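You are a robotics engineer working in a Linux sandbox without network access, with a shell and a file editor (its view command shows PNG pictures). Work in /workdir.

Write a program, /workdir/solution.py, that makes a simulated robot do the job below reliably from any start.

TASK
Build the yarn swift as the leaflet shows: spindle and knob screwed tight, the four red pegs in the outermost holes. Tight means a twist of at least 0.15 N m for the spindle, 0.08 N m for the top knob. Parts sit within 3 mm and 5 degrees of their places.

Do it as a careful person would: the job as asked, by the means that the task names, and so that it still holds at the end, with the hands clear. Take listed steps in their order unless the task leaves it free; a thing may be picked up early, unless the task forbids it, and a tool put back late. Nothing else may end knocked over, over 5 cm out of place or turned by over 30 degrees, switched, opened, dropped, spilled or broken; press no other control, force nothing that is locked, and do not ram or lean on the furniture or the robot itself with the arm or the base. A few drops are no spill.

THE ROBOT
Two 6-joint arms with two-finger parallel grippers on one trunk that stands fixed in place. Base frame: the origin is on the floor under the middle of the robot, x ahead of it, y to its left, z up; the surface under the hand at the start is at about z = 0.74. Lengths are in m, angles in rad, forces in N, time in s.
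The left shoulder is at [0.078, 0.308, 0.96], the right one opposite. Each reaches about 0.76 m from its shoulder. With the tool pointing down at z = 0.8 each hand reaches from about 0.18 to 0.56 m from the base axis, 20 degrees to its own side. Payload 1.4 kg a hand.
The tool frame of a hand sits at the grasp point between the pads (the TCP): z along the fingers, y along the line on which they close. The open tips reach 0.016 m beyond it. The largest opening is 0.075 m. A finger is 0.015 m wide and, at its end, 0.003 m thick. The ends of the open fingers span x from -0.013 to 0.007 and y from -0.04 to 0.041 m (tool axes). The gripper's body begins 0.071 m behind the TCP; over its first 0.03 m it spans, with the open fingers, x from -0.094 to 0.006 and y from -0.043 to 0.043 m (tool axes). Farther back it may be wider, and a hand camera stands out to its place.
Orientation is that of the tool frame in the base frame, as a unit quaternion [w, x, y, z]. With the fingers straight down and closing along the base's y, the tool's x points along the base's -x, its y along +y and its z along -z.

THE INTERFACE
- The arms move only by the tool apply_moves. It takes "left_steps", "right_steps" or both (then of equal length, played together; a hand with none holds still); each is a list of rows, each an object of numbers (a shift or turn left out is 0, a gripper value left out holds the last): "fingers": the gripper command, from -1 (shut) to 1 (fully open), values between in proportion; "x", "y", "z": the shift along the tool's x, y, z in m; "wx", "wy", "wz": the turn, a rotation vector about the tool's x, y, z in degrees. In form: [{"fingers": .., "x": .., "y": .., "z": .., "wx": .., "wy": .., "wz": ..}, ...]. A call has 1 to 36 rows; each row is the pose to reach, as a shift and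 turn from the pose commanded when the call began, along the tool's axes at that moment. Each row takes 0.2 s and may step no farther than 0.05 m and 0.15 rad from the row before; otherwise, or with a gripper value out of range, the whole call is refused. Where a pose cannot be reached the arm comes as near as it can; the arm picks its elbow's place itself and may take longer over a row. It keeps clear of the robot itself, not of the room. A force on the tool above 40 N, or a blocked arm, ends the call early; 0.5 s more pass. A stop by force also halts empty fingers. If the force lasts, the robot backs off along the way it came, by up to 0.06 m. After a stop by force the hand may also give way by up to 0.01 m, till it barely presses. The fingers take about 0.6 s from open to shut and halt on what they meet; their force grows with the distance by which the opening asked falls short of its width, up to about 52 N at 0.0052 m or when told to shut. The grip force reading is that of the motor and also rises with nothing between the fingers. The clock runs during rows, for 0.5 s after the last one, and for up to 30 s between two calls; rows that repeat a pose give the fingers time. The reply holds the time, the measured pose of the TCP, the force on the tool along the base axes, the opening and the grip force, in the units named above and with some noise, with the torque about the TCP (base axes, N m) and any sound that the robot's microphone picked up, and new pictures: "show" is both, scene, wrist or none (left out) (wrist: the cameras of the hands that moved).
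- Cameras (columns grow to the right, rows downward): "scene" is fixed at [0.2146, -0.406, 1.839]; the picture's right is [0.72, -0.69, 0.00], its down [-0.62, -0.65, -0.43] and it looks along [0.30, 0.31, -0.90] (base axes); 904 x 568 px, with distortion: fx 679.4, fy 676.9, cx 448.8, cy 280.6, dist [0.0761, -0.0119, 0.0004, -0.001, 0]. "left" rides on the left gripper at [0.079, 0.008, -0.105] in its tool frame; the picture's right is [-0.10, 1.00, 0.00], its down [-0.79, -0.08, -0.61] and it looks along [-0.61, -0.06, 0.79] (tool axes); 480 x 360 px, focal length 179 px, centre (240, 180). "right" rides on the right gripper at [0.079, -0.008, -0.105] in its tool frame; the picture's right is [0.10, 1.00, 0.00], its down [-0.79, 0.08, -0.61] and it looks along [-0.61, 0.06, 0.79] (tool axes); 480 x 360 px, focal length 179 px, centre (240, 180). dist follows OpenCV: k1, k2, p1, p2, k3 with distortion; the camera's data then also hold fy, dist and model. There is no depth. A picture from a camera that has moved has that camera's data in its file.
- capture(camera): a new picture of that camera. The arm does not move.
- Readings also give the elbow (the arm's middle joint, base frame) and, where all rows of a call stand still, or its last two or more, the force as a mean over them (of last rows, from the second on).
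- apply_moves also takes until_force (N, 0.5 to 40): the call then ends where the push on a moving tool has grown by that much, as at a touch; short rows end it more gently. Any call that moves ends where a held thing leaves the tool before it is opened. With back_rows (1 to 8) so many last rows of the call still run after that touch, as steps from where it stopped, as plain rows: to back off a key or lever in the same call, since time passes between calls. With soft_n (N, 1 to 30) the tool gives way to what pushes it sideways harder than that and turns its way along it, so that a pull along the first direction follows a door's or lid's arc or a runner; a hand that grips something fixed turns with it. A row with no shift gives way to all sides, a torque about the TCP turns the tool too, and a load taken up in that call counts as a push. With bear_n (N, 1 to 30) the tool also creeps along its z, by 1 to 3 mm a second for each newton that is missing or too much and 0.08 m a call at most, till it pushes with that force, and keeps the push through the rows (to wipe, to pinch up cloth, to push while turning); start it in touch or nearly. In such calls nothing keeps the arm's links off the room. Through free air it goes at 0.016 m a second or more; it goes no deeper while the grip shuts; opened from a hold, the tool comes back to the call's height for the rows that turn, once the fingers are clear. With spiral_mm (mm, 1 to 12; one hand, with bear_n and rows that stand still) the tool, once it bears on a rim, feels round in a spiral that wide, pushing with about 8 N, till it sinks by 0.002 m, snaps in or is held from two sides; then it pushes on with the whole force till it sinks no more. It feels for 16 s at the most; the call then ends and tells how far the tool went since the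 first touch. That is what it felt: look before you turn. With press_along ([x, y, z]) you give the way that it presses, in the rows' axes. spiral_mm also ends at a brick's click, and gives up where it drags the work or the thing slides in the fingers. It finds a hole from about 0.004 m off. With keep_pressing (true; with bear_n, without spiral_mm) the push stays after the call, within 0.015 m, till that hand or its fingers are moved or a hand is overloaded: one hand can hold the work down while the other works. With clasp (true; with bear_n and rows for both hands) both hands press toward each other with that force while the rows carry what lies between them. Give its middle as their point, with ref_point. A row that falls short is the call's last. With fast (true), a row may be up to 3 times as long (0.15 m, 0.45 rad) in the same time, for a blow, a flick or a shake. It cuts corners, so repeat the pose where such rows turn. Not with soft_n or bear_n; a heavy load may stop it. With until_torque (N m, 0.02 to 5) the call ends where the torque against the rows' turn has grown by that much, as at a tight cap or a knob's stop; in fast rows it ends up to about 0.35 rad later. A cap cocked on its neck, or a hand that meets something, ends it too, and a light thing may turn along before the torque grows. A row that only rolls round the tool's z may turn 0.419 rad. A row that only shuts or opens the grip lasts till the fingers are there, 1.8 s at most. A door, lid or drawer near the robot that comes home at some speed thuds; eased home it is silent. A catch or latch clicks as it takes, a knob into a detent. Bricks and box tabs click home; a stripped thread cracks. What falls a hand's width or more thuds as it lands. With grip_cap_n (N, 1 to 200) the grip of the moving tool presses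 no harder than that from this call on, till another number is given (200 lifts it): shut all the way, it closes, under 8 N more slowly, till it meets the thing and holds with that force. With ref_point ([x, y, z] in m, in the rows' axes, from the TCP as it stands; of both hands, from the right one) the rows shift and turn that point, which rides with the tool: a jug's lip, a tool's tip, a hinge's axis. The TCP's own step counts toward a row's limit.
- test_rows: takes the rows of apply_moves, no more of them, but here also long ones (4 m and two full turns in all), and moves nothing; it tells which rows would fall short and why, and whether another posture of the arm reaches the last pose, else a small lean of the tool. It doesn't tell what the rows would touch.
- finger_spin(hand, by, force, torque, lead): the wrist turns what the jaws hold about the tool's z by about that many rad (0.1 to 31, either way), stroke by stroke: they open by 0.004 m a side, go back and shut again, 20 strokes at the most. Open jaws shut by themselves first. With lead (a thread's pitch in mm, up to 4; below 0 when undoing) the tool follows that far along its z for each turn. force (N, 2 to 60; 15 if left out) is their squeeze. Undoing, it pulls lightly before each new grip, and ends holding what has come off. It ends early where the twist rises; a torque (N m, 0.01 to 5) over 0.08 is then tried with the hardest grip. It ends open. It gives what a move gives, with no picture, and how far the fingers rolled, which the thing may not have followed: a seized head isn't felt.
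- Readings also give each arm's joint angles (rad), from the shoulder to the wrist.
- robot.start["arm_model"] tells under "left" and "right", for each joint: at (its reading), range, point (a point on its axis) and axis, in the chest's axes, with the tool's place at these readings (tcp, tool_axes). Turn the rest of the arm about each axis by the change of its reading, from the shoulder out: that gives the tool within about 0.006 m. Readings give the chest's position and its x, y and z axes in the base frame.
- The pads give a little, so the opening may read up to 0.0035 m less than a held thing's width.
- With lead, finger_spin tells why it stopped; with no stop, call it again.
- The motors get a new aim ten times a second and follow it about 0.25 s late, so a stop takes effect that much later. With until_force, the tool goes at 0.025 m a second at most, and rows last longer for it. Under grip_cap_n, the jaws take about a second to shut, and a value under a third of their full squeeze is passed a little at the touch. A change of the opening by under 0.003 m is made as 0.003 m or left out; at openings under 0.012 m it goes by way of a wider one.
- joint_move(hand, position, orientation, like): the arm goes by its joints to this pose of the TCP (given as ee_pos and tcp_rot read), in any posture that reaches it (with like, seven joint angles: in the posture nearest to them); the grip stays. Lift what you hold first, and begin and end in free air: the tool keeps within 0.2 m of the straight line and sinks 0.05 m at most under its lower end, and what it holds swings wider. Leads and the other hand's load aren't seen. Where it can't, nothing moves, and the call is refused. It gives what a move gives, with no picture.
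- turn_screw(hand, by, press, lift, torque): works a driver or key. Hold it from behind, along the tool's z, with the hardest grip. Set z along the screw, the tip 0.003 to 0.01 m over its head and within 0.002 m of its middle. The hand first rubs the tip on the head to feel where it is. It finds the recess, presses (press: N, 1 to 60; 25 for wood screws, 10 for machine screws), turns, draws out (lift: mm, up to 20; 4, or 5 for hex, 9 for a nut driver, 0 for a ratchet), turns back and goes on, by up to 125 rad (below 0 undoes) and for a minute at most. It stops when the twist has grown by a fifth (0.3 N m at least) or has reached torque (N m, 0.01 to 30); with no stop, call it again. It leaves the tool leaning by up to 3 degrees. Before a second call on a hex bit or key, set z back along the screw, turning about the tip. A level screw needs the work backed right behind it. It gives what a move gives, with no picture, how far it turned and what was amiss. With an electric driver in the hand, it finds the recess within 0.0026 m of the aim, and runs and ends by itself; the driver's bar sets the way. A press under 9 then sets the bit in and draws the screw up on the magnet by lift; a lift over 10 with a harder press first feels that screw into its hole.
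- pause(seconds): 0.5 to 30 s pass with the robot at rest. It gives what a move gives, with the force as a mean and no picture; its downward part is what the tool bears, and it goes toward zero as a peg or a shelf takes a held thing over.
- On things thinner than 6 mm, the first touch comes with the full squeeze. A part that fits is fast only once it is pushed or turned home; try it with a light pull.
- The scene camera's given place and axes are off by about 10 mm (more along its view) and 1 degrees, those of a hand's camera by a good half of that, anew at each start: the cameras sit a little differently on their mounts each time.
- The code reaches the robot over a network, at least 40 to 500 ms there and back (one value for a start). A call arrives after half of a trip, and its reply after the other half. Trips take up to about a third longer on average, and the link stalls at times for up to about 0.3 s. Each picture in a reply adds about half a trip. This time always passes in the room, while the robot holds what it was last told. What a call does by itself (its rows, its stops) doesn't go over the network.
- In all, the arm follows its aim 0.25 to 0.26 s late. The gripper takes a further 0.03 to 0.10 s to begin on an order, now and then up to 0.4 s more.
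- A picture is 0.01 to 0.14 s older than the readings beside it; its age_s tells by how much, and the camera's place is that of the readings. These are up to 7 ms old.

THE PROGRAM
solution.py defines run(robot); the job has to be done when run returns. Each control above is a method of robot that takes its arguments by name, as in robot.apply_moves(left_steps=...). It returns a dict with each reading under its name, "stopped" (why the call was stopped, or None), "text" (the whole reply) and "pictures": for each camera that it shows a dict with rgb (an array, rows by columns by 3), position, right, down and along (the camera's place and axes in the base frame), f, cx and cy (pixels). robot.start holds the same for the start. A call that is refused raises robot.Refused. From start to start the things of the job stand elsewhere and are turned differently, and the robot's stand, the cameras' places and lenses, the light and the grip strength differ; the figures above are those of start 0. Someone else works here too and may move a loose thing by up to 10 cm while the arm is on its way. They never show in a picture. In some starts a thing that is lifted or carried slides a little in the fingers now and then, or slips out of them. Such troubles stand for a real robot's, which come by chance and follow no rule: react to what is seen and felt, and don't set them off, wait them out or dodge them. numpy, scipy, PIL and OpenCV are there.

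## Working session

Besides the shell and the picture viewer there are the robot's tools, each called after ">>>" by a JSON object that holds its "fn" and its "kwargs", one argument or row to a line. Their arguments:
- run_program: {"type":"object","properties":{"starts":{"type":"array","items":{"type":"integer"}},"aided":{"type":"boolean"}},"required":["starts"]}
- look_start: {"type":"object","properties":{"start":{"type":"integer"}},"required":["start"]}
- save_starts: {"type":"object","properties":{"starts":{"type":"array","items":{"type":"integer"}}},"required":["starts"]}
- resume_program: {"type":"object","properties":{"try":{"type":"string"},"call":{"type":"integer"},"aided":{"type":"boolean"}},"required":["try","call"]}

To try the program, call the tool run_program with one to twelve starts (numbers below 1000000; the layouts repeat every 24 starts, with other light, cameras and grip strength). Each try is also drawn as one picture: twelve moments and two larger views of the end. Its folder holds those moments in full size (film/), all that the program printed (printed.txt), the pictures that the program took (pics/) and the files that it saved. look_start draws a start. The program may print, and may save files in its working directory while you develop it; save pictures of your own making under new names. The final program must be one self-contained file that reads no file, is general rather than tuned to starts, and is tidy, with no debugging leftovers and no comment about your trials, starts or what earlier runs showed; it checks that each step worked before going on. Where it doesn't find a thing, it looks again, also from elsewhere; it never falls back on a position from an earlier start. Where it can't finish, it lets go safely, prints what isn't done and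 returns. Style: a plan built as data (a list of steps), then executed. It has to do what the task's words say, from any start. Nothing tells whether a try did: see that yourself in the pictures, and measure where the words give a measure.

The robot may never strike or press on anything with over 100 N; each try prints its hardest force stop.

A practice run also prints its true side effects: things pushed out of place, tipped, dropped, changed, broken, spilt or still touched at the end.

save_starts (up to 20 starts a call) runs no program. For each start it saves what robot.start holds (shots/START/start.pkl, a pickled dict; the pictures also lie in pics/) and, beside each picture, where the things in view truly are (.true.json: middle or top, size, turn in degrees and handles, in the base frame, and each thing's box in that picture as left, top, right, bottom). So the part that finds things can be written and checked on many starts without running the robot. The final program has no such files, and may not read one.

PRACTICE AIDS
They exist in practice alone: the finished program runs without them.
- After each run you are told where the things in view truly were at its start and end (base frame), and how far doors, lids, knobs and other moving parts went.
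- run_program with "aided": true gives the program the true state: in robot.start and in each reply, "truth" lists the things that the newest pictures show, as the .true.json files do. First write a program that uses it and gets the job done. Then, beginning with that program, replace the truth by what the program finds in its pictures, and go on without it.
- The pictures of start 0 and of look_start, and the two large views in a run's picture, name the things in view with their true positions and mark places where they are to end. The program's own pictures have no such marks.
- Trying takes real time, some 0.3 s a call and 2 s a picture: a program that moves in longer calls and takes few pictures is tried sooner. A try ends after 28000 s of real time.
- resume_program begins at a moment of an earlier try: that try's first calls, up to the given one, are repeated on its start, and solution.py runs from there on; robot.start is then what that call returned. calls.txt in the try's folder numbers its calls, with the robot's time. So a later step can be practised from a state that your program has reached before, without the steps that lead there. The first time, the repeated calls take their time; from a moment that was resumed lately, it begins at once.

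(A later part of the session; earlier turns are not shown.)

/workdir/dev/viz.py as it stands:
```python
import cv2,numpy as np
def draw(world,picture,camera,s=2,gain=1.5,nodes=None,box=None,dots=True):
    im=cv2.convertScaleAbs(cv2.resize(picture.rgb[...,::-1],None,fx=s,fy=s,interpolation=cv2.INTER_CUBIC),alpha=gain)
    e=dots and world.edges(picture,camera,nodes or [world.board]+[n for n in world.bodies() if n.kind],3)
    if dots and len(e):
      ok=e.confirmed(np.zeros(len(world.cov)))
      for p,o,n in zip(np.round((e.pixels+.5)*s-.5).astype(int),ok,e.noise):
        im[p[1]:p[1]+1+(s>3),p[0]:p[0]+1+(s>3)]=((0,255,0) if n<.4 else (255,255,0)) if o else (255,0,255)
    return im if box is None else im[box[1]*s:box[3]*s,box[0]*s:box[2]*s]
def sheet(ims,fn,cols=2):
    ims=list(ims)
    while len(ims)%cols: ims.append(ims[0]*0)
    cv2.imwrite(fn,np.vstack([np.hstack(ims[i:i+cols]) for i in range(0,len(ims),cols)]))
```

```bash
cd /workdir; cat src/g_skills.py
```

```text
# ---------------------------------------------------------------------------------------------
# Handling
# ---------------------------------------------------------------------------------------------

# Ways for a part on its way down, from the height that it has got to.
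DESCENT = np.outer([-2, -5, -8, -10], UP) * MM
PECK = np.outer([2, 3.5, 3.5, 2, 0, -2, -4, -6], UP) * MM
RUB = np.array([rz(4 * phase) @ (4 * np.sin(phase), 0, -3) for phase in np.linspace(0, np.pi, 21)]) * MM
EMPTY = 4 * MM      # fingers that shut farther than this hold nothing


def pinch(part):
    """The middle of the grip on a held part, in the part's frame, with its y along the fingers' closing line."""
    across = part.pose[1, :3]
    heading = np.arctan2(-across[0], across[1])
    if part.kind.round:
        return flat(z=part.kind.grip.waist * MM, yaw=heading)
    return flat(inv(part.pose)[0, 3], 0, part.kind.grip.waist * MM, heading - wrap(heading, np.pi))


def squared(part):
    """The pose in the tool that a part takes when the fingers close on it."""
    middle = part.pose @ pinch(part)
    turn = cv2.Rodrigues(np.cross(middle[:3, 1], (0, 1, 0)))[0]
    return frame(middle[:3, 3] * [1, 0, 1], turn @ middle[:3, :3]) @ inv(pinch(part))


def wavering(part, along, down, swing):
    """The covariance of a held part that may shift by so many mm and swing by so many degrees between the fingers."""
    axes = adjoint(pinch(part))
    return axes @ doubt(along, 0, down, 0, swing, 0) @ axes.T


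def slides(part):
    """The poses in the tool that a held part may come to by sliding down and swinging between the fingers."""
    down, grip = -part.parent.world()[2, :3] * [1, 0, 1], pinch(part)
    return [frame(down * way * MM) @ part.pose @ grip @ frame(rotation=ry(swing * DEG)) @ inv(grip)
            for way, swing in product((0, 8, 16, 24), (0, -12, 12))]


class Handling(Bench):
    """Takes parts, carries them and sets them down."""

    def sight(self, hand, part, *others):
        """Looks at a part and at what it goes with, which have to be about where they are expected."""
        self.look(hand, *others, part)
        if part is hand.held and min(self.seen(part).share, self.seen(part).marks.share) < 0.6:
            self.reconsider(hand, part, slides(part), part.stray)
        for node in (part, *others):
            if node.kind and self.seen(node).missing(node.kind):
                raise Lost(node)

    def reconsider(self, hand, part, poses, cov):
        """Moves the estimate of a part to one of some other poses, if that suits the last picture much better."""
        world, picture = self.world, self.picture
        _, now = world.try_at(picture, hand.camera, part, part.parent, part.pose, cov / 100)
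        pose, best = world.best_of(picture, hand.camera, part, part.parent, poses, cov)
        if best.convincing(part.kind) and best.merit > now.merit + 20 + 0.7 * now.marks.count:
            TRACE("RECONSIDERED", part.name, twist(inv(part.pose) @ pose), now.merit, best.merit)
            steady, part.steady, part.pose = part.steady, False, pose
            world.cov = world.widened(world.cov, part, cov / 4)
            self.sighting = world.observe(picture, hand.camera, [part])
            part.steady = steady

    def reach(self, hand, part, hold, grip):
        """Brings the open fingers round a part from above, to the pose hold in its frame."""
        top = part.shape.cloud[:, 2].max() - grip.tips * MM
        self.travel(hand, raised(part.world() @ hold, top + 0.05), grip.opening)
        self.sight(hand, part)
        if part.name in ARMS and part.parent is self.world.board:
            self.reconsider(hand, part, look_alikes(part.pose), doubt(5, 2, 0.5, 0.2, 0.2, 1))
        hand.glide(within_reach(hand, raised(part.world() @ hold, top + 0.008)), 0.06, show="wrist")
        self.sight(hand, part)
        hand.glide(part.world() @ hold, np.clip(2 * top, 0.015, 0.06), show="wrist")
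        self.sight(hand, part)

    def shut(self, hand, part, hold, grip):
        """Corrects the pose of the fingers round a part and closes them on it."""
        for _ in range(3):
            miss = (hand.pose - part.world() @ hold)[:3, 3]
            if np.hypot(*miss[:2]) < 2 * MM and abs(miss[2]) < np.clip(grip.tips, 1.2, 2.2) * MM:
                break
            hand.land(part.world() @ hold)
        hand.grip(0)
        if not grip.fits(hand.opening):
            raise Trouble(f"the fingers did not close on the {part.name}")

    def take(self, hand, part, pose):
        """Grips a part, which centres it between the fingers, and lifts it a little."""
        world, hold = self.world, inv(part.world()) @ pose
        self.reach(hand, part, hold, part.kind.grip)
        self.shut(hand, part, hold, part.kind.grip)
        if part.parent is world.board:
            self.homes[part], hand.source = part.pose, hand.pose
        world.reparent(part, hand.tool)
        part.pose = squared(part)
        axes = adjoint(pinch(part))
        hand.held, part.stray = part, wavering(part, 1.2, 5, 8)
        world.cov = world.widened(world.cov, part, axes @ doubt(0.4, 0.7, 0.7, 1, 1, 1) @ axes.T)
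        hand.glide(raised(hand.pose, 0.025), 0.06, show="wrist")
        self.sight(hand, part)
        part.steady = part.kind.round

    def witness(self, hand, joint):
        """Measures the held part anew with both cameras, as one alone hardly tells how far away it is."""
        part, other = joint.part, self.other(hand)
        pose = side_vantage(other, hand, part.world()[:3, 3])
        if pose is None:
            return
        if np.linalg.norm((pose - other.pose)[:3, 3]) > 0.05:
            with suppress(Trouble):
                other.follow(way_to(other, pose), opening=WIDEST, show="wrist")
        self.world.cov, part.steady = self.world.widened(self.world.cov, part, part.stray / 4), False
        self.look(other, joint.base, part)
        self.sight(hand, part, joint.base)
        part.steady = part.kind.round
        TRACE("witness", joint.misfit())

    def poise(self, hand, joint, height):
        """Brings the held part to rest at some height over its seat."""
        for _ in range(4):
            hand.glide(joint.over(height), 0.06, show="wrist")
            self.sight(hand, joint.part, joint.base)
            if np.linalg.norm(joint.aside()) < 2 * MM and np.linalg.norm(joint.misfit()[3:]) < DEG:
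                break

    def gauge(self, hand, joint):
        """Rests the held part off-centre on the tip of its thread; returns the height that it has there.

        If that is not as expected, the part hangs lower or higher in the fingers than the pictures have told.
        """
        part = joint.part
        beside, height = 6.5 * MM * hand.pose[:3, 1] * [1, 1, 0], np.inf
        hand.glide(joint.over(joint.hover + 6 * MM, beside), 0.06)
        while height - joint.misfit()[2] > 2 * MM:
            height = joint.misfit()[2]
            if height < -joint.tip:
                raise Lost(part)
            hand.follow(hand.angles(np.array([joint.over(height + z, beside) for z in DESCENT[:, 2]])), 0)
            TRACE("G%.1f" % (joint.misfit()[2] * 1e3))
        part.stray = wavering(part, 2, 0, 4)
        if abs(joint.misfit()[2] - joint.tip) > 2.5 * MM:
            part.pose = part.pose @ flat(z=joint.tip - joint.misfit()[2])
            TRACE("REGAUGED")
        self.sight(hand, part, joint.base)
        height = joint.misfit()[2]
        TRACE("gauged", joint.misfit())
        hand.glide(raised(hand.pose, 6 * MM), 0.06)
        return height

    def sink(self, hand, joint):
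        """Lowers the held part onto its seat. Wherever it catches, it is set down anew and rubbed about."""
        drift, stalls = np.zeros(3), 0
        near = self.gauge(hand, joint) - 2.7 * MM if joint.tip else joint.near
        ahead = unit(np.cross(hand.pose[:3, 1], UP)) * bool(joint.tip)

        def gap():
            """How far the part, or else the fingertips, can still go down."""
            tips = apply(inv(joint.goal()) @ hand.pose, hand.cloud(hand.opening))[:, 2].min()
            return min(joint.misfit()[2], tips - MM)

        self.poise(hand, joint, joint.hover)
        for _ in range(100):
            if stalls > 30 or joint.tip and gap() < near - 5.5 * MM:
                break
            if gap() < near:
                return
            height = joint.misfit()[2]
            probe = rz(2.4 * stalls)[0] * 0.4 * MM * np.sqrt(np.clip(stalls - 2, 0, 14))
            probe += 1.5 * (probe @ ahead) * ahead
            way = DESCENT if not stalls else RUB if stalls % 3 == 0 else PECK
            poses = [joint.over(max(height + z, -6 * MM), (x, y, 0) + probe - drift) for x, y, z in way]
            hand.follow(hand.angles(np.array(poses)), 0)
            TRACE("D" if way is DESCENT else "R" if way is RUB else "P")
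            stalls = 0 if abs(joint.misfit()[2] - height) > 2.5 * MM else stalls + 1
            if stalls % 12 == 7:
                self.witness(hand, joint)
            elif stalls % 3 == 1 or gap() < near:
                self.sight(hand, joint.part, joint.base)
            if stalls:
                drift = np.clip(drift + max(1 / (stalls + 1), 0.2) * (joint.aside() - probe), -3 * MM, 3 * MM)
            TRACE("%.1f(%.1f,%.1f)" % (gap() * 1e3, *joint.aside()[:2] * 1e3))
        raise Trouble(f"the {joint.part.name} does not go home")

    def plunge(self, hand, joint):
        """Lines the held peg up with its hole and pushes it in.

        The arm dips under the peg either way, but the peg gets deep under its seat only if it is in the hole.
        """
        for attempt in range(18):
            if attempt % 3 == 0:
                self.witness(hand, joint)
                self.poise(hand, joint, joint.hover + 3 * MM)
            for _ in range(6):
                hand.land(joint.over(joint.hover))
                TRACE("(%.1f,%.1f,%.1f)" % tuple(joint.misfit()[:3] * 1e3))
                if np.linalg.norm(joint.aside()) < 0.6 * MM:
                    break
            height, depth = joint.misfit()[2], -4 * MM
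            for _ in range(4):
                hand.follow(hand.angles(np.array([joint.over(z) for z in np.arange(depth, height, 2.5 * MM)[::-1]])), 0)
                height, before = joint.misfit()[2], height
                TRACE("plunge %.1f %.1fN" % (height * 1e3, hand.wrench[2]))
                if height < -6.5 * MM:
                    hand.glide(joint.over(0), 0.03)
                    return
                if before - height < 2 * MM:
                    break
                depth = height - 8 * MM
            hand.glide(joint.over(joint.hover + 5 * MM), 0.06, show="wrist")
            self.world.loosen(self.parts["lower arm"], spread(0.3, 0.3, 0, 0.1, 0.1, 1))
            self.sight(hand, joint.part, joint.base)
        raise Trouble(f"the {joint.part.name} does not go home")

    def release(self, hand, base):
        """Takes the strain off the held part, leaves it on base and backs off to where the fingers are over it."""
        part = hand.held
        hand.relax()
        self.world.reparent(part, base)
        hand.held = None
        self.withdraw(hand, part, part.kind.grip)

    def withdraw(self, hand, part, grip):
        hand.grip(grip.opening)
        top = part.shape.cloud[:, 2].max() - grip.tips * MM
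        hand.glide(within_reach(hand, raised(hand.pose, top + 0.015)), 0.06, show="wrist")

    def seated(self, hand, joint):
        """Checks that a part is on its seat; if so, it is taken to be there from now on."""
        part, base, world = joint.part, joint.base, self.world
        goal, tilt = inv(base.world()) @ joint.goal(), 4 if part.kind.material == BRASS else 1
        world.reset(part, base, raised(goal, joint.near / 2), spread(0.6, 0.6, 2.5, tilt, tilt, 2))
        part.stray = doubt(2, 2, 4, 1, 1, 3)
        self.sight(hand, part, base)
        miss = joint.misfit()
        TRACE("left", miss, self.seen(part).count, round(self.seen(part).share, 2))
        if np.hypot(*miss[:2]) > 2.5 * MM or miss[2] > joint.near + 0.7 * MM:
            return False
        if part.kind.material == STEEL and self.seen(part).share < 0.45:
            return False
        height = miss[2] if joint.near > 3 * MM else 0
        sigmas = spread(0.3, 0.3, 0.1 + 0.1 * abs(height) / MM, 0.1, 0.1, 1)
        world.reset(part, base, goal @ flat(z=height, yaw=miss[5]), sigmas)
        part.stray = doubt(0, 0, 0, 0, 0, 8) if part.name == "lower arm" else None
        part.play = None if part.kind.round else spread(0.05, 0.05, 0, 0.02, 0.02, 0.4)
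        return True

    def place(self, hand, put, joint):
        """Carries the held part to its seat, where the tool has the pose put, and leaves it there."""
        part, base = joint.part, joint.base
        self.travel(hand, within_reach(hand, raised(put, joint.hover + 0.012 + SAG)))
        self.sight(hand, part, base)
        (self.plunge if part.name in PEGS and base.kind else self.sink)(hand, joint)
        self.release(hand, base)
        if base is self.world.board:
            self.rest(part, joint.goal(), 2, 1)
        elif not self.seated(hand, joint):
            raise Trouble(f"the {part.name} does not sit right")

    def bring(self, joint):
        """Takes a part to its seat, by way of a free place on the board if it needs another grip."""
        part = joint.part
        brought = part.parent is joint.base and joint.misfit()[2] < joint.near + 3 * MM
        if brought and self.seated(self.regard(part), joint):
            return
        for _ in range(4):
            carry, stop = route(self.hands, part, joint.base.world() @ joint.seat, joint.hover)
            TRACE("carry", carry.hand.side, round(carry.strain, 2), stop is not None and stop[:2, 3] * 1e3)
            if carry.hand.held is not part:
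                self.take(carry.hand, part, carry.take)
            if stop is None:
                self.place(carry.hand, carry.put, joint)
                return
            self.place(carry.hand, carry.put, Joint(part, self.world.board, stop, 0.008))
        raise Trouble(f"no hand can bring the {part.name} to its place")

    def restore(self, part):
        """Brings a part back to its seat if it has been found off it; tells whether it had to."""
        joint = self.joints[part]
        if joint.part.parent is joint.base:
            return False
        self.bring(joint)
        return True

    def set_down(self, hand):
        """Puts the held part back where it was taken, by feel if it cannot be done by sight."""
        part, board = hand.held, self.world.board
        try:
            self.place(hand, hand.source, Joint(part, board, self.homes[part], 0.02))
        except Trouble:
            if hand.held:
                self.travel(hand, within_reach(hand, raised(hand.source, 0.04)))
                hand.glide(hand.source, 0.03, bias=0)
                self.release(hand, board)
        self.lose(part)

    def clear(self, hand):
        """Lifts a hand off the work, with what it still holds."""
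        if hand.held and hand.opening < EMPTY:
            self.lose(hand.held)
            hand.held = None
        if not hand.held:
            hand.grip(min(hand.opening + PLAY, WIDEST))
        if hand.pose[2, 3] < 0.17:
            hand.glide(within_reach(hand, raised(hand.pose, 0.06)), 0.06)

    def recover(self, trouble, afresh):
        """Gets the hands clear after some trouble, and finds again what has been lost.

        A held part is kept, unless it is to be taken afresh, is not seen or is in the way of a search.
        """
        lost = trouble.part if isinstance(trouble, Lost) else None
        if lost and lost not in [hand.held for hand in self.hands]:
            self.lose(lost)
        for hand in self.hands:
            self.clear(hand)
        for hand in self.hands:
            if hand.held and self.missing():
                self.search(hand)
            if hand.held and (afresh or hand.held is lost or self.missing()):
                self.set_down(hand)
        if self.missing():
            self.find(self.missing()[0].world()[:2, 3])
```

```bash
cd /workdir; cat src/h_steps.py
```

```text
# ---------------------------------------------------------------------------------------------
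# The steps
# ---------------------------------------------------------------------------------------------

PITCH, THREAD = 1 * MM, 6 * MM


class Workshop(Handling):
    """The kinds of step that the plan is made of. Each may be begun again after some trouble."""

    def __init__(self, robot):
        super().__init__(robot)
        self.mishaps = Trouble, robot.Refused, np.linalg.LinAlgError
        self.turned = dict.fromkeys(self.parts, 0.0)

    def fit(self, part, base, seat, hover, **heights):
        """Puts a part on its seat."""
        self.joints[part] = Joint(self.parts[part], self.parts[base], seat, hover, **heights)
        self.bring(self.joints[part])

    def mount(self, part, base, height, hover):
        """Puts an arm on the spindle, lengthwise on the board, where it has most room."""
        node = self.parts[part]
        heading = yaw_of(node.world()) if node.parent is self.parts[base] else np.pi / 2
        self.fit(part, base, flat(z=height, yaw=heading - yaw_of(self.parts[base].world())), hover)

    def crown(self, part, **fitting):
        """Puts a part on top of the swift, after swinging the arms aside if it lies under one of them."""
        node, arm = self.parts[part], self.parts["lower arm"].world()
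        x, y, _ = apply(inv(arm), node.world()[:3, 3])
        if node.parent is self.world.board and min(abs(x), abs(y)) < 0.045 and np.hypot(x, y) < 0.225:
            self.steer(lambda: flat(*arm[:2, 3], 0, yaw_of(arm) + wrap(np.arctan2(y, x) + np.pi / 4, np.pi / 2)))
        self.fit(part, **fitting)

    def peg(self, part):
        """Puts a peg into the free outermost hole that is farthest from the peg block."""
        if part in self.joints:
            self.bring(self.joints[part])
            return
        taken = [(joint.base.name, joint.seat[0, 3]) for joint in self.joints.values()]
        ways = {(arm, x): np.linalg.norm(apply(self.parts[arm].world(), (x, 0, 0)) - PEG_SEATS[0][:3, 3])
                for arm, x in product(ARMS, (OUTER_HOLE, -OUTER_HOLE)) if (arm, x) not in taken}
        arm, x = max(ways, key=ways.get)
        self.fit(part, arm, flat(x, 0, 4 * MM), 0.0165, near=3 * MM)

    def jiggle(self, part):
        """Pushes a thin part to and fro with the open fingers till it drops off the shoulder that it hangs on."""
        self.restore(part)
        joint = replace(self.joints[part], near=1.2 * MM)
        grip = joint.part.kind.grip
        hand, holds = longest_stroke(self.hands, grip, joint.goal(), Terrain(self.world, 0.003, [joint.base]))
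        for share in (0.5, 0.15, 0.85) * 3:
            hold = joint.goal() @ holds[int(share * len(holds))]
            self.travel(hand, within_reach(hand, raised(hold, 0.025)), grip.opening)
            if self.seated(hand, joint):
                return
            hand.land(hold)
            sweep = (PLAY / 2 + 4 * MM) * np.sin(np.linspace(0, 4 * np.pi, 33)[1:])
            hand.follow(hand.angles(np.array([hold @ flat(y=y) for y in sweep])), 0)
        raise Trouble(f"the {part} does not drop home")

    def screw(self, part, grip, torque, press):
        """Turns a part clockwise, stroke by stroke, till its resistance has grown by torque.

        Near the end of the thread it goes in small steps and presses down, so that the feet do not turn along.
        """
        if self.restore(part):
            self.turned[part] = 0
        joint, world = replace(self.joints[part], near=2.5 * MM), self.world
        node, base = joint.part, joint.base
        hand, holds = longest_stroke(self.hands, grip, node.world(), Terrain(world, 0.003, [node]))
        at = middle = len(holds) // 2
        self.reach(hand, node, holds[middle], grip)
        readings, tight = [], False
        for stroke in range(30):
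            hand.land(node.world() @ holds[0], node.world() @ holds[at:0:-2], fast=True)
            self.shut(hand, node, holds[0], grip)
            axis, at = node.world(), 0
            while at < len(holds) - 1 and not tight:
                free = int((THREAD / PITCH * 2 * np.pi - 60 * DEG - self.turned[part]) / STROKE_STEP)
                steps = holds[at + 1:at + 1 + max(free, 1)]
                at += len(steps)
                self.turned[part] += len(steps) * STROKE_STEP
                hand.follow(hand.angles(axis @ steps), hand.bias(axis[:3, 3], -(4 if free > 0 else press) * UP))
                readings.append(hand.wrench[5])
                rises = np.array(readings[-3:]) - min(np.median(readings), 0.1)
                tight = rises[-1] > torque or rises.min() > 0.8 * torque
                TRACE("%.0f:%.2f" % (self.turned[part] / DEG, hand.wrench[5]))
            node.pose = node.pose @ flat(z=max(THREAD - PITCH * self.turned[part] / (2 * np.pi), 0) - joint.misfit()[2])
            hand.relax()
            hand.grip(grip.opening)
            if tight or stroke % 4 == 3:
                world.loosen(base, spread(1, 1, 0, 0, 0, 6))
                world.loosen(node, spread(0, 0, 1, 0, 0, 0))
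                self.sight(hand, node, base)
            if tight:
                back = holds[np.linspace(at, middle, 1 + abs(at - middle)).astype(int)]
                hand.follow(hand.angles(raised(axis @ back, 5 * MM)))
                self.withdraw(hand, node, grip)
                if self.seated(hand, joint):
                    return
                break
        raise Trouble(f"the {part} does not get tight")

    def slide(self, leftmost):
        """Slides the swift toward where the left hand reaches all its holes, with the arms square to the board."""
        x, y, _ = apply(self.world.trunk.world(), (0.41, 0.12, 0))
        self.steer(lambda: flat(np.clip(x, -0.05, 0.015), np.clip(y, -0.05, leftmost), 0, np.pi / 2))

    def align(self):
        """Turns the arms in line with the feet."""
        self.steer(self.parts["studded foot"].world)

    def steer(self, site):
        """Moves the swift by one of its arms till the lower arm lies over the pose that site gives."""
        world, base, arms = self.world, self.parts["studded foot"], [self.parts[name] for name in ARMS]
        for _ in range(5):
            goal = turned_like(raised(site(), arms[0].pose[2, 3]), arms[0])
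            miss = twist(inv(goal) @ arms[0].world())
            TRACE("steer", miss)
            if np.hypot(*miss[:2]) < 0.018 and abs(miss[5]) < 2 * DEG:
                return
            here, there, shift = Room(world), Room(world, [base]), goal @ inv(arms[0].world())
            carries = {arm: Carry(Holds(self.hands, arm.kind, arm.world(), here, 0.03),
                                  Holds(self.hands, arm.kind, shift @ arm.world(), there, 0.03)) for arm in arms}
            arm, carry = min(carries.items(), key=lambda entry: entry[1].strain)
            if np.isinf(carry.strain):
                break
            hand, hold, grip = carry.hand, inv(arm.world()) @ carry.take, arm.kind.grip
            self.reach(hand, arm, hold, grip)
            self.shut(hand, arm, hold, grip)
            grasp = inv(arms[0].world()) @ arm.world() @ hold
            for _ in range(3):
                moved = hand.pose @ inv(grasp)
                way, turn = (goal - moved)[:3, 3] * [1, 1, 0], yaw_of(inv(moved) @ goal)
                TRACE("drag", way * 1e3, round(turn / DEG, 1))
                if np.linalg.norm(way) > 0.012:
                    pull = hand.bias(hand.pose[:3, 3], 3 * unit(way))
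                elif abs(turn) > 0.7 * DEG:
                    pull, goal = 0, frame(-way) @ goal
                else:
                    break
                count = 4 + int(max(np.linalg.norm(way) / 0.008, abs(turn) / 0.04))
                hand.follow(hand.angles(line(moved, goal, eased(count)) @ grasp), pull)
            hand.relax()
            moved = hand.pose @ inv(grasp)
            base.pose = flat(*moved[:2, 3], yaw=yaw_of(base.pose))
            arms[0].pose = arms[0].pose @ flat(yaw=yaw_of(inv(arms[0].world()) @ moved))
            world.loosen(base, spread(3, 3, 0, 0, 0, 5))
            world.loosen(arms[0], spread(0, 0, 0, 0, 0, 5))
            self.withdraw(hand, arm, grip)
            self.sight(hand, arm, base)
        raise Trouble("the arms cannot be brought in line")

    def inspect(self):
        """Looks the finished swift over from both sides."""
        if any([self.restore(name) for name in PEGS]):
            self.align()
        for hand in self.hands:
            if self.view(hand, self.parts["knob"].world()[:3, 3], 0.33):
                for name in PEGS:
                    self.sight(hand, self.parts[name])

    def leave(self):
        """Sets down what a hand still holds, and takes both hands clear."""
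        for hand in self.hands:
            with suppress(*self.mishaps):
                self.clear(hand)
                if hand.held:
                    self.set_down(hand)
        for hand in self.hands:
            with suppress(*self.mishaps):
                self.park(hand)


def step(text, action, **arguments):
    return text, action, arguments


PLAN = [
    step("find the parts", Workshop.survey),
    step("lay the cross foot into the studded foot", Workshop.fit,
         part="cross foot", base="studded foot", seat=flat(yaw=np.pi / 2), hover=0.025),
    step("set the spindle on the stud", Workshop.fit,
         part="spindle", base="studded foot", seat=flat(z=0.02), hover=0.015, near=9 * MM, tip=11 * MM),
    step("screw the spindle tight", Workshop.screw, part="spindle", grip=Grip(20, 4, 11), torque=0.23, press=14),
    step("put the collar on", Workshop.fit, part="collar", base="studded foot", seat=flat(z=0.02), hover=0.084),
    step("put the bearing ring on", Workshop.fit, part="ring", base="studded foot", seat=flat(z=0.06), hover=0.044),
    step("put the lower arm on", Workshop.mount, part="lower arm", base="studded foot", height=0.068, hover=0.036),
    step("lay the upper arm into the lower one", Workshop.fit,
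         part="upper arm", base="lower arm", seat=flat(yaw=np.pi / 2), hover=0.036),
    step("slide the swift to where its arms can swing", Workshop.slide, leftmost=0.035),
    step("put the washer on", Workshop.fit,
         part="washer", base="studded foot", seat=flat(z=0.086), hover=0.018, near=6 * MM),
    step("see that the washer lies flat", Workshop.jiggle, part="washer"),
    step("set the knob on the spindle", Workshop.crown,
         part="knob", base="studded foot", seat=flat(z=0.09), hover=0.014, near=7.5 * MM, tip=10 * MM),
    step("screw the knob tight", Workshop.screw, part="knob", grip=Grip(30, 2.5, 8), torque=0.14, press=10),
    step("slide the swift to where all its holes are in reach", Workshop.slide, leftmost=0.12),
    *[step(f"put {name} into an outermost hole", Workshop.peg, part=name) for name in PEGS],
    step("turn the arms in line with the feet", Workshop.align),
    step("look the swift over", Workshop.inspect),
]
ATTEMPTS = 6


def carry_out(shop, text, action, arguments):
    """Does one step, again and again if need be; tells whether it is done."""
    trouble = None
    for attempt in range(ATTEMPTS):
        try:
            if trouble:
                shop.recover(trouble, afresh=attempt % 2 == 0)
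            action(shop, **arguments)
            return True
        except shop.mishaps as error:
            trouble = error
            print(f"{text}: {trouble}")
    return False


def run(robot):
    shop = Workshop(robot)
    remaining = list(PLAN)
    while remaining and carry_out(shop, *remaining[0]):
        remaining.pop(0)
    shop.leave()
    print("Not done: " + "; ".join(text for text, _, _ in remaining) if remaining else "The yarn swift is built.")
```

```bash
cd /workdir; cat src/f_bench.py; cat src/d_hands.py
```

```text
# ---------------------------------------------------------------------------------------------
# Looking and finding
# ---------------------------------------------------------------------------------------------

PEGS = [f"peg {number}" for number in (1, 2, 3, 4)]
ARMS = ("lower arm", "upper arm")
TWINS = {"studded foot": "cross foot", "cross foot": "studded foot", "lower arm": "upper arm", "upper arm": "lower arm"}
SEATS = {"spindle": HOLDERS["spindle holder"][0], "washer": raised(HOLDERS["washer pin"][0], 9 * MM),
         **dict(zip(PEGS, PEG_SEATS))}
# What the left hand looks at first, from how far and turned how; the right one mirrors it.
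OVERVIEWS = [(0, 0.29, 0.33, 0), (0.06, 0.2, 0.26, 35), (-0.04, 0.04, 0.26, -35)]
LOOKOUTS = np.array([(0.0, 0.0), (0.06, -0.2), (-0.08, 0.0), (0.09, 0.26), (0.07, -0.36), (-0.1, -0.25),
                     (0.13, -0.08), (-0.1, 0.2), (0.12, 0.08), (-0.06, -0.4)])


@dataclass(frozen=True)
class Joint:
    """Where a part belongs."""
    part: Node
    base: Node
    seat: np.ndarray        # its pose in the base's frame
    hover: float            # the height over the seat at which it is lined up
    near: float = 1.5 * MM  # the height over the seat under which it counts as on
    tip: float = 0          # the height over the seat at which it meets the tip of a thread, if it goes on one

    def goal(self):
        """The seat, turned about its z as near to the part's present heading as the part's shape allows."""
        return turned_like(self.base.world() @ self.seat, self.part)

    def misfit(self):
        return twist(inv(self.goal()) @ self.part.world())

    def aside(self):
        """How far the part is beside its seat, in the board's axes."""
        return (self.part.world() - self.goal())[:3, 3] * [1, 1, 0]

    def over(self, height, shift=0):
        """The tool's pose that holds the part at some height over the seat."""
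        return frame(height * UP + shift) @ self.goal() @ inv(self.part.pose)


def turned_like(goal, part):
    turn = yaw_of(inv(goal) @ part.world())
    return goal @ flat(yaw=turn if part.kind.round else turn - wrap(turn, np.pi))


def look_alikes(pose):
    """The poses of an arm in which some of its holes lie where they do in this one."""
    return [pose @ flat(count * HOLE_PITCH) for count in range(-2, 3)]


class Bench:
    """The two hands and the parts, and the ways to find the parts and to keep them in sight."""

    def __init__(self, robot):
        self.world = World()
        self.hands = [Hand(robot, self.world, side) for side in ("right", "left")]
        kinds = {name: kind for name, kind in KINDS.items() if name != "peg"} | dict.fromkeys(PEGS, KINDS["peg"])
        self.parts = {name: self.world.add(Node(name, self.world.board, np.eye(4), kind=kind), np.zeros(6))
                      for name, kind in kinds.items()}
        self.joints, self.homes = {}, {}    # where each part belongs, and where it was taken from
        self.loose = {part for name, part in self.parts.items() if name not in SEATS}   # what may stand anywhere
        for part in self.parts.values():
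            part.known = False

    def calibrate(self, hand, picture):
        """Finds out how the camera sits on the hand, from the fingers that it shows."""
        fingers = list(hand.fingers.values())
        self.world.cov, _ = self.world.adjust(picture, hand.camera, fingers, self.world.cov, (24, 12, 5, 3))

    def rest(self, part, pose, shift=4, turn=3):
        """Notes that a part stands on the board, to within so many mm and degrees."""
        self.world.reset(part, self.world.board, pose, spread(shift, shift, 0.03, 0.02, 0.02, turn))
        part.stray = doubt(6, 6, 0, 0, 0, 4)

    def lose(self, part):
        """Notes that a part has to be looked for. If the arms sit on it, they may have swung, too."""
        self.loose.add(part)
        if not part.under(self.world.board):
            self.rest(part, self.world.lying(*part.world()[:2, 3], yaw_of(part.world())))
        for node in (part, self.parts["lower arm"]):
            node.known = node.known and not node.under(part)

    def missing(self):
        return [part for part in self.parts.values() if not part.known]

    def in_holder(self, picture, camera, part):
        if part.name not in SEATS:
            return False
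        world, seat = self.world, SEATS[part.name]
        _, seen = world.try_at(picture, camera, part, world.board, seat, doubt(1.5, 1.5, 0.5, 0.3, 0.3, 0))
        if seen.convincing(part.kind):
            world.reset(part, world.board, seat, spread(0.7, 0.7, 0.1, 1.5, 1.5, 0))
            part.stray = None
        return part.known

    def on_base(self, picture, camera, part):
        """Looks for a part where it has been brought to: on its seat, or caught on the way there."""
        joint = self.joints.get(part.name)
        if not joint or not joint.base.found():
            return False
        if part.name == "lower arm":
            poses = [joint.seat @ flat(yaw=yaw) for yaw in np.arange(0, 360, 6) * DEG]
        else:
            poses = [raised(joint.seat, height) for height in np.arange(0, joint.hover, 8 * MM)]
        pose, seen = self.world.best_of(picture, camera, part, joint.base, poses, doubt(1, 1, 3, 1, 1, 3))
        if seen.convincing(part.kind) and seen.count >= 35:
            self.world.reset(part, joint.base, pose, spread(0.5, 0.5, 1, 1, 1, 1))
            part.stray = doubt(1, 1, 3, 1, 1, 8)
        return part.known

    def on_board(self, picture, camera, part):
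        """Looks for a part that stands anywhere in a picture."""
        world, kind, found = self.world, part.kind, []
        loaded = any(other.parent is part for other in self.parts.values())
        guesses = world.candidates(picture, camera, part) if part in self.loose and kind.material != STEEL else []
        if loaded:
            guesses += [part.pose @ flat(yaw=yaw) for yaw in np.arange(-40, 50, 10) * DEG]
        for guess in guesses:
            cov = doubt(5, 5, 1.5, 0.7, 0.7, 0 if kind.round else 3)
            pose, seen = world.try_at(picture, camera, part, world.board, guess, cov)
            if seen.share > 0.6 and kind.material == PINE:
                pose, seen = world.best_of(picture, camera, part, world.board, look_alikes(pose), cov)
            if seen.convincing(kind) and (kind.round or loaded or self.is_bar(picture, camera, part, pose, seen)):
                found.append((seen.merit, world.lying(*pose[:2, 3], yaw_of(pose))))
        if found:
            self.rest(part, max(found, key=lambda entry: entry[0])[1])
        return part.known

    def is_bar(self, picture, camera, part, pose, seen):
        """Whether enough of a bar shows, and its middle looks like its own rather than its twin's."""
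        kind, world, cov = part.kind, self.world, doubt(0.3, 0.3, 0.3, 0.1, 0.1, 0.1)
        if seen.share < 0.75 or seen.marks.share < 0.6 or np.ptp(seen.edges.along) < 0.6 * kind.length * MM:
            return False
        own, other = (world.try_at(picture, camera, part, world.board, pose, cov, shape)[1]
                      for shape in (kind.shape, KINDS[TWINS[part.name]].shape))
        own, other = (sighting[abs(sighting.edges.along) < (kind.width / 2 + 4) * MM] for sighting in (own, other))
        return own.count >= 15 and own.share > max(other.share + 0.2, 0.7)

    def look(self, hand, *focus):
        """Corrects the estimate with a new picture from a hand."""
        self.picture = hand.picture()
        self.sighting = self.world.observe(self.picture, hand.camera, focus)

    def seen(self, part):
        return self.world.of(self.sighting, part)

    def other(self, hand):
        return self.hands[1 - self.hands.index(hand)]

    def park(self, hand):
        pose = frame((0.26, 0.46 * SIDES[hand.side], 0.97), pointing(0.6 * SIDES[hand.side], 0.1))
        angles = backward(hand.side, pose)
        if abs(angles - hand.tool.angles).max() > 0.05:
            hand.follow(way_to(hand, hand.pose_at(angles)))

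    def travel(self, hand, pose, opening=None):
        """Takes a hand over everything to a pose, with the other hand out of its way."""
        self.park(self.other(hand))
        hand.follow(way_to(hand, pose), opening=opening, show="wrist")

    def view(self, hand, point, distance=0.3, turn=0):
        """Moves a hand so that its camera sees a point well; returns False where it cannot."""
        poses = vantages(hand, point, distance + np.array([0, 0.04, 0.08]), (turn, 0, 35, -35))
        if len(poses):
            self.travel(hand, poses[0], None if hand.held else WIDEST)
        return len(poses) > 0

    def regard(self, part):
        """Brings the camera that gets the nearest to a part over it; returns its hand."""
        point = part.world()[:3, 3]
        for hand in self.hands[::1 if apply(inv(self.world.trunk.world()), point)[1] < 0 else -1]:
            if self.view(hand, point, 0.2):
                return hand
        raise Trouble(f"no camera gets a view of the {part.name}")

    def search(self, hand):
        """Looks for all the parts that are not known in a new picture."""
        self.look(hand)
        for part in self.missing():
            if any(where(self.picture, hand.camera, part) for where in (self.in_holder, self.on_base, self.on_board)):
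                TRACE("found", part.name, part.parent.name, part.world()[:3, 3] * 1e3)
                self.world.cov, _ = self.world.adjust(self.picture, hand.camera, [part], self.world.cov, (3,))

    def survey(self):
        """Finds out how the cameras sit and where the board is, and then finds all the parts."""
        for hand in self.hands:
            picture = hand.picture()
            self.calibrate(hand, picture)
            if hand is self.hands[0]:
                self.world.register(picture, hand.camera)
        for hand in self.hands:
            sign, oriented = SIDES[hand.side], False
            for x, y, distance, turn in OVERVIEWS:
                if self.view(hand, np.array([x, y * sign, 0]), distance, turn * sign):
                    oriented = oriented or self.world.register(hand.picture(), hand.camera)
                    if oriented:
                        self.search(hand)
            if not oriented:
                raise Trouble(f"the {hand.side} camera does not find the board")
        self.find()

    def find(self, near=None):
        """Looks over the board from one place after another till all the parts are known."""
        spots = LOOKOUTS if near is None else [near, *sorted(LOOKOUTS, key=lambda spot: np.hypot(*(spot - near)))]
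        for turn in (0, 50, -50):
            for spot in spots:
                hand = self.hands[int(apply(inv(self.world.trunk.world()), np.r_[spot, 0])[1] > 0)]
                if self.missing() and self.view(hand, np.r_[spot, 0], 0.26, turn):
                    self.search(hand)
            self.loose.update(self.missing())
        if self.missing():
            raise Trouble("not found: " + ", ".join(part.name for part in self.missing()))

# ---------------------------------------------------------------------------------------------
# Hands
# ---------------------------------------------------------------------------------------------

WIDEST = 0.075
FRICTION = np.array([4, 11, 7, 5, 5, 5]) * 1e-3     # how far each joint trails its command
STIFFNESS = np.array([80, 80, 80, 10, 10, 10])      # N m for each radian by which it trails
ROW = ("x", "y", "z", "wx", "wy", "wz")


def eased(count):
    """Shares of a way that begins and ends slowly."""
    shares = np.arange(1, count + 1) / count
    return shares * shares * (3 - 2 * shares)


def raised(pose, height):
    return flat(z=height) @ pose


def line(start, end, shares):
    turn = twist(inv(start) @ end)[3:]
    return np.array([frame(start[:3, 3] + share * (end - start)[:3, 3],
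                           start[:3, :3] @ cv2.Rodrigues(share * turn)[0]) for share in shares])


class Hand:
    """An arm with its gripper and camera. Poses are true ones, as far as the world estimate knows."""

    def __init__(self, robot, world, side):
        self.robot, self.world, self.side = robot, world, side
        sign = SIDES[side]
        along = unit(np.array([-0.6084, -0.06 * sign, 0.7913]))
        down = unit(np.cross(along, [-0.0977 * sign, 0.9952, 0]))
        mount = frame((0.0795, 0.0075 * sign, -0.105), np.c_[np.cross(down, along), down, along])
        self.stand = world.add(Node("stand", world.trunk, flat(0.011, 0, -0.004)), spread(10, 5, 4, 0.4, 0.4, 0.1))
        self.tool = world.add(Tool(side, self.stand, self.reading(robot.start)), np.r_[Tool.OFFSETS, Tool.WOBBLE])
        self.camera = world.add(Node("camera", self.tool, mount, CAMERA), spread(6, 6, 6, 0.35, 0.35, 0.35))
        self.fingers = {sign: world.add(Node("finger", self.tool, np.eye(4), FINGERS[sign])) for sign in FINGERS}
        self.aim = self.command = self.tool.angles
        self.friction, self.trim = FRICTION, np.zeros(6)
        self.held = self.source = None     # the part in the fingers, and the tool's pose where it was taken
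        self.read(robot.start)

    @property
    def pose(self):
        return self.tool.world()

    def reading(self, reply):
        w, *xyz = reply[f"{self.side}_tcp_rot"]
        return backward(self.side, frame(reply[f"{self.side}_ee_pos"], Rotation.from_quat([*xyz, w]).as_matrix()))

    def read(self, reply):
        self.world.move(self.tool, self.reading(reply))
        self.opening = reply[f"{self.side}_gripper_width"]
        self.wrench = np.r_[reply[f"{self.side}_force"], reply[f"{self.side}_wrist_torque"]]
        self.snapshot = reply["pictures"].get(self.side)
        for sign, node in self.fingers.items():
            node.pose = flat(y=sign * self.opening / 2)

    def angles(self, poses):
        """The joint readings at which the tool truly has these poses."""
        return backward(self.side, inv(self.stand.world()) @ poses) - self.tool.offsets()

    def pose_at(self, angles):
        return self.stand.world() @ forward(self.side, angles + self.tool.offsets())[0]

    def cloud(self, opening):
        """Points on the hand in the tool's axes, with the fingers this far apart."""
        fingers = [shape.cloud + (0, sign * opening / 2, 0) for sign, shape in FINGERS.items()]
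        return np.vstack([*fingers, PALM.cloud, apply(self.camera.pose, CAMERA.cloud)])

    def reaches(self, poses, opening, spare):
        """Which poses leave the joints so much to spare and keep the hand off the robot's trunk."""
        angles = self.angles(poses)
        fine, cloud = slack(angles) > spare, self.cloud(opening)
        for index in np.argwhere(fine & (apply(inv(self.stand.world()), poses[..., :3, 3])[..., 0] < 0.34)):
            x, y, z = apply(forward(self.side, angles[tuple(index)])[0], cloud).T
            in_stand, in_shoulder = (x < 0.17) & (z < 0.87), (np.hypot(x - 0.06, abs(y) - 0.3) < 0.09) & (z < 1.03)
            fine[tuple(index)] = not (in_stand | in_shoulder).any()
        return fine

    def bias(self, point, force, torque=(0, 0, 0)):
        """How far the joints must be told beyond where they are to exert a wrench at a point."""
        screws = adjoint(self.stand.world()) @ self.tool.screws
        return np.r_[force, np.cross(point, force) + torque] @ screws / STIFFNESS

    def send(self, commands, opening=None, **options):
        """Plays joint commands as rows, with as many rows between them as the step limits ask for."""
        path, turn = [self.command], 0.28 if options.get("fast") else 0.14
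        for command in commands:
            step = twist(inv(forward(self.side, path[-1])[0]) @ forward(self.side, command)[0])
            count = 1 + int(max(np.linalg.norm(step[:3]) / 0.045, np.linalg.norm(step[3:]) / turn))
            path += list(np.linspace(path[-1], command, count + 1)[1:])
        path = np.clip(path[1:], LOWEST - [0, 0, 0.08, 0, 0, 0], HIGHEST - 0.003)
        grip = {} if opening is None else {"fingers": float(np.clip(2 * opening / WIDEST - 1, -1, 1))}
        for chunk in np.array_split(path, 1 + (len(path) - 1) // 36):
            origin = inv(forward(self.side, self.command)[0])
            steps = [twist(origin @ forward(self.side, angles)[0]) / np.repeat([1, DEG], 3) for angles in chunk]
            rows = [dict(zip(ROW, step.tolist()), **grip) for step in steps]
            reply = self.robot.apply_moves(**{f"{self.side}_steps": rows}, **options)
            self.command = chunk[-1]
            self.read(reply)
            if reply["stopped"] or "out of reach" in reply["text"]:
                self.anchor()
                if self.held and "left the tool" in reply["text"]:
                    part, self.held = self.held, None
                    raise Lost(part)
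                raise Trouble(f"the {self.side} arm was stopped: {reply['stopped'] or 'out of reach'}")

    def anchor(self):
        """Sets the command to where the arm is, after a stop has left it unknown."""
        self.aim = self.command = np.clip(self.tool.angles, LOWEST + 0.01, HIGHEST - 0.01)
        pose = forward(self.side, self.command)[0]
        orientation = np.roll(Rotation.from_matrix(pose[:3, :3]).as_quat(), 1).tolist()
        with suppress(self.robot.Refused):
            self.read(self.robot.joint_move(hand=self.side, position=pose[:3, 3].tolist(), orientation=orientation))

    def follow(self, path, bias=None, **options):
        """Goes through joint angles, leading each joint by its friction in the way that it has to go.

        A bias presses on something. Without one the way is free, and what is left over improves the lead.
        """
        if slack(path[-1]) < -0.01:
            raise Trouble(f"the {self.side} arm does not reach far enough")
        at, commands = self.tool.angles, []
        load = self.bias(self.held.world()[:3, 3], self.held.kind.weight * UP) if self.held else 0
        for angles in path:
            way = np.tanh((angles - at) / 0.001)
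            commands.append(angles + self.friction * way + self.trim + load + (0 if bias is None else bias))
            at = angles - np.clip(angles - at, -0.001, 0.001)
        self.aim = path[-1]
        self.send(commands + commands[-1:], **options)
        if bias is None:
            miss = np.clip(self.aim - self.tool.angles, -0.01, 0.01)
            self.trim = np.clip(self.trim + 0.5 * miss, -0.02, 0.02)
            self.friction = np.clip(self.friction + 0.3 * miss * way, FRICTION / 2, FRICTION * 2)

    def glide(self, pose, speed=0.1, **options):
        """Goes straight to a pose."""
        way = twist(inv(self.pose) @ pose)
        count = 2 + int(max(np.linalg.norm(way[:3]) / speed, np.linalg.norm(way[3:]) / (5 * speed)) / 0.2)
        self.follow(self.angles(line(self.pose, pose, eased(count))), **options)

    def land(self, pose, before=(), **options):
        """Comes down on a pose from just above it, where the joints' friction is best known."""
        path = [raised(way, 8 * MM) for way in before]
        path += [raised(pose, height * MM) for height in (6, 8, 8, 6, 3.5, 1.2, 0)]
        self.follow(self.angles(np.array(path)), **options)

    def relax(self):
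        """Stops pressing on what the hand touches."""
        self.follow([self.tool.angles], 0)

    def grip(self, opening, **options):
        self.send([self.command] * 2, opening, **options)

    def picture(self):
        data, self.snapshot = self.snapshot, None
        return Picture(data or self.robot.capture(camera=self.side)["pictures"][self.side])
```

```bash
cd /workdir; cat dev/harness.py; cat dev/tr.sh; cat dev/ends.py; cat dev/stats.py
```

```text
import pickle,time,sys,os,cv2
import numpy as np
import swift
from viz import draw
np.set_printoptions(precision=2,suppress=True,linewidth=200)
class Logged:
    """robot wrapper that records each call"""
    def __init__(s,robot,n0=0):
        s.robot=robot;s.start=robot.start;s.Refused=robot.Refused;s.log=[];s.n=n0;s.last=robot.start;s.things=[]
        s.note(robot.start)
    def note(s,r):
        if r.get('truth'): s.things=r['truth']
    def __getattr__(s,name):
        if name.startswith('__'): raise AttributeError(name)
        f=getattr(s.robot,name)
        def call(**kw):
            r=f(**kw);s.n+=1;s.log.append((s.n,name,kw,{k:v for k,v in r.items() if k!='pictures'}));s.note(r)
            if name!='capture':
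                s.last=r
                ex=[l for l in r['text'].split('\n') if l and not (':' in l and l.split(':')[0] in r)]
                if ex or r['stopped']: print(f'   [{s.n}]',(r['stopped'] or '').split(': ',1)[-1].replace('; the commanded pose is now the measured one',''),*ex)
            return r
        return call
    def save(s): pickle.dump(s.log,open('log.pkl','wb'))
SHAPES={**{k:v.shape for k,v in swift.KINDS.items()},**{k:v[1] for k,v in swift.HOLDERS.items()},'board':swift.BOARD,'table':swift.TABLE_TOP,'palm':swift.PALM,'cam':swift.CAMERA,'f1':swift.FINGERS[1],'f-1':swift.FINGERS[-1]}
class P(pickle.Pickler):
    def persistent_id(s,o):
        if isinstance(o,Logged): return ('robot','')
        if isinstance(o,type) and o.__name__=='Refused': return ('none','')
        if isinstance(o,swift.Sighting): return ('none','')
        if isinstance(o,swift.Shape): return ('shape',next(k for k,v in SHAPES.items() if v is o))
        if isinstance(o,swift.Kind): return ('kind',next(k for k,v in swift.KINDS.items() if v is o))
        if isinstance(o,swift.Picture): return ('pic',dict(rgb=cv2.imencode('.png',o.rgb.astype(np.uint8))[1].tobytes(),f=o.focal,cx=o.centre[0]+.5,cy=o.centre[1]+.5))
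def dump(o,fn):
    with open(fn,'wb') as f: P(f).dump(o)
def load(fn,robot=None):
    class U(pickle.Unpickler):
        def persistent_load(s,p):
            k,v=p
            if k=='none': return None
            if k=='pic': return swift.Picture(dict(v,rgb=cv2.imdecode(np.frombuffer(v['rgb'],np.uint8),1)))
            return robot if k=='robot' else SHAPES[v] if k=='shape' else swift.KINDS[v]
    return U(open(fn,'rb')).load()
def snap(b,extra=None):
    r=b.hands[0].robot;os.makedirs('snap',exist_ok=True);dump((b,extra),f'snap/{r.n}.pkl');return r.n
def resume(robot,run,n):
    r=Logged(robot,n);b,extra=load(f'/workdir/runs/{run}/snap/{n}.pkl',r);return r,b,extra
def miss(W,k):
    T=ROBOT[0].__dict__.get('seen',{});S=swift
    L=T.get('skein peg' if k.name.startswith('peg') else NAMES.get(k.name,k.name))
    if 'work board' not in T or not L: return ''
    t=T['work board'][0];B=S.flat(*t['centre'][:2],.748,(t['yaw']+90)*S.DEG);c=S.apply(k.world(),(k.shape.cloud.min(0)+k.shape.cloud.max(0))/2)
    e,t=min(((c-S.apply(S.inv(B),t['centre']),t['tilt']) for t in L),key=lambda v:np.linalg.norm(v[0]))
    return f' err{(e*1e3).round().astype(int).tolist()}t{t}/{np.arccos(min(1,k.world()[2,2]))/S.DEG:.0f}'
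def watch(verbose=False):
    """save the state before each observation, for offline replay"""
    orig=swift.World.observe;os.makedirs('obs',exist_ok=True)
    def observe(W,pic,cam,focus=()):
        n=ROBOT[0].n;dump((W,pic,cam,focus),f'obs/{n:04d}.pkl')
        before=cam.parent.world();seen=orig(W,pic,cam,focus)
        if verbose: print(f'   look[{n}] {seen.share:.2f}',*[f'{k.name} {W.of(seen,k).count} {W.of(seen,k).share:.2f}'+(miss(W,k) if isinstance(k.parent,swift.Tool) else '') for k in focus if k.kind])
        return seen
    swift.World.observe=observe
ROBOT=[None];swift.Node.steady=False;swift.Node.play=None
NAMES={'collar':'wooden collar','ring':'bearing ring','washer':'brass washer','knob':'top knob'}
def errors(b,names=None):
    """estimate minus truth, board frame, mm"""
    import swift as S
    r=b.hands[0].robot;T=getattr(r,'seen',{})
    if 'work board' not in T: return ''
    t=T['work board'][0];B=S.flat(*t['centre'][:2],.748,(t['yaw']+90)*S.DEG);out=[]
    for k,p in b.parts.items():
        if not p.known or names and k not in names: continue
        c=(p.shape.cloud.min(0)+p.shape.cloud.max(0))/2;c=S.apply(p.world(),c)
        L=T.get('skein peg' if k.startswith('peg') else NAMES.get(k,k))
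        if L:
            e=min((c-S.apply(S.inv(B),t['centre']) for t in L),key=np.linalg.norm)*1e3;out.append(f'{k[:5]} {e.round().astype(int).tolist()}')
    return ' '.join(out)
def _note(s,r):
    if r.get('truth'):
        tr=r['truth'];tr=tr['things'] if isinstance(tr,dict) else tr
        s.things=tr;d={}
        for t in tr: d.setdefault(t['name'],[]).append(t)
        s.__dict__.setdefault('seen',{}).update(d)
Logged.note=_note
def truth_of(b,name):
    L=b.hands[0].robot.__dict__.get('seen',{}).get('skein peg' if name.startswith('peg') else NAMES.get(name,name),[])
    return [([round(c*1e3) for c in t['centre']],t['yaw'],t['tilt']) for t in L if not name.startswith('peg') or t['centre'][2]>.8 or t['tilt']>3]
def drive(robot,run=None,n=None,stop=None,first=None,verbose=False,fix=None,attempts=None):
    """runs the plan with snapshots and logs; all detail goes to trace.txt, a digest is printed"""
    import traceback,io
    out=sys.stdout;log=open('trace.txt','w',buffering=1);sys.stdout=log
    def say(*a): print(*a);print(*a,file=out)
    if run: robot,b,(k,trouble)=resume(robot,run,n)
    else: robot=Logged(robot);b=swift.Workshop(robot);k=0;trouble=None
    if first is not None: k=first
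    b.__dict__.setdefault('loose',{p for n,p in b.parts.items() if n not in swift.SEATS});b.mishaps=(swift.Trouble,robot.Refused)
    ROBOT[0]=robot;watch(verbose);t0=time.time();digest=[]
    if fix: fix(b)
    try:
        while k<len(swift.PLAN) and k!=stop:
            text,action,args=swift.PLAN[k];ok=False
            for attempt in range(attempts or swift.ATTEMPTS):
                print(f'\n== {k} {text} @{snap(b,(k,trouble))} t={time.time()-t0:.0f}')
                try:
                    if trouble: b.recover(b_trouble(b,trouble),attempt%2==0 and attempt>0)
                    action(b,**args);ok=True;trouble=None;break
                except (swift.Trouble,robot.Refused) as e:
                    trouble=(str(e),getattr(getattr(e,'part',None),'name',None))
                    where=[f.name for f in traceback.extract_tb(e.__traceback__)[1:]]
                    say(f'!! {k} @{robot.n} {e} in {">".join(where)}',truth_of(b,trouble[1] or args.get('part','studded foot')))
            name=args.get('part','lower arm')
            print('\n   truth',truth_of(b,name),'foot',truth_of(b,'studded foot'),errors(b,[name,'studded foot'] if k else None))
            digest.append(f'{k}@{robot.n}/{time.time()-t0:.0f}s')
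            if not ok: say('GAVE UP at',text);break
            k+=1
        snap(b,(k,trouble))
        if k!=stop: b.leave();say('DONE' if k==len(swift.PLAN) else 'LEFT')
    except Exception: say(traceback.format_exc()[-1500:])
    finally: robot.save();say(*digest);sys.stdout=out
def b_trouble(b,t): return swift.Lost(b.parts[t[1]]) if t[1] else swift.Trouble(t[0])
#!/bin/bash
# tr.sh run step [chars]: the trace of one step, condensed
awk "/^== $2 /{p=1} /^== $(($2+1)) /{p=0} p" /workdir/runs/$1*/trace.txt | sed -E 's/look\[([0-9]*)\] [0-9.]* /L\1 /g; s/studded foot [0-9]* /F/g; s/(cross foot|collar|ring|lower arm|upper arm|washer|knob|spindle|peg [0-9]) ([0-9]+) ([01]\.)/\2:\3/g; s/err//g; s/, /,/g' | tr -d '\n' | sed 's/  */ /g' | cut -c1-${3:-3000}; echo
"""ends.py batch side [starts]: the last wrist picture of each try"""
import sys,glob,cv2,numpy as np;sys.path.insert(0,'/workdir/dev')
from viz import sheet
ims=[]
for d in sorted(glob.glob(f'/workdir/runs/{sys.argv[1]}_start*')):
    if sys.argv[3:] and d.split('start')[-1] not in sys.argv[3:]: continue
    f=sorted(glob.glob(f'{d}/pics/*_{sys.argv[2]}*.png'),key=lambda f:int(f.split('/')[-1].split('_')[0]))[-1]
    im=cv2.convertScaleAbs(cv2.imread(f)[0:300],alpha=1.5)
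    cv2.putText(im,d.split('start')[-1],(4,16),0,.55,(0,255,255),1);ims.append(im)
sheet(ims,'/workdir/tmp/w.png',2 if len(ims)<5 else 3)
"""stats.py run: descents per step and final yaws"""
import sys,glob,re,pickle
for d in sorted(glob.glob(f'/workdir/runs/{sys.argv[1]}_start*')):
    t=open(d+'/trace.txt').read();o=[]
    for m in re.split(r'\n== ',t)[1:]:
        k=m.split()[0];w=''.join(re.findall(r'  ([DPR]);',m));pl=m.count('witness') 
        if 'P' in w or 'R' in w or (int(k) in range(14,18) and m.count('plunge')>3): o.append(f"{k}:{w or 'pl%d'%m.count('plunge')}")
    last={}
    for n,name,kw,r in pickle.load(open(d+'/log.pkl','rb')):
        tr=r.get('truth') or [];tr=tr['things'] if isinstance(tr,dict) else tr
        for x in tr: last[x['name']]=x
    y=lambda n:round((last[n]['yaw']-last['studded foot']['yaw']+45)%90-45)
    print(d[-7:],*o,'| yaw',y('cross foot'),y('lower arm'),y('upper arm'))
```

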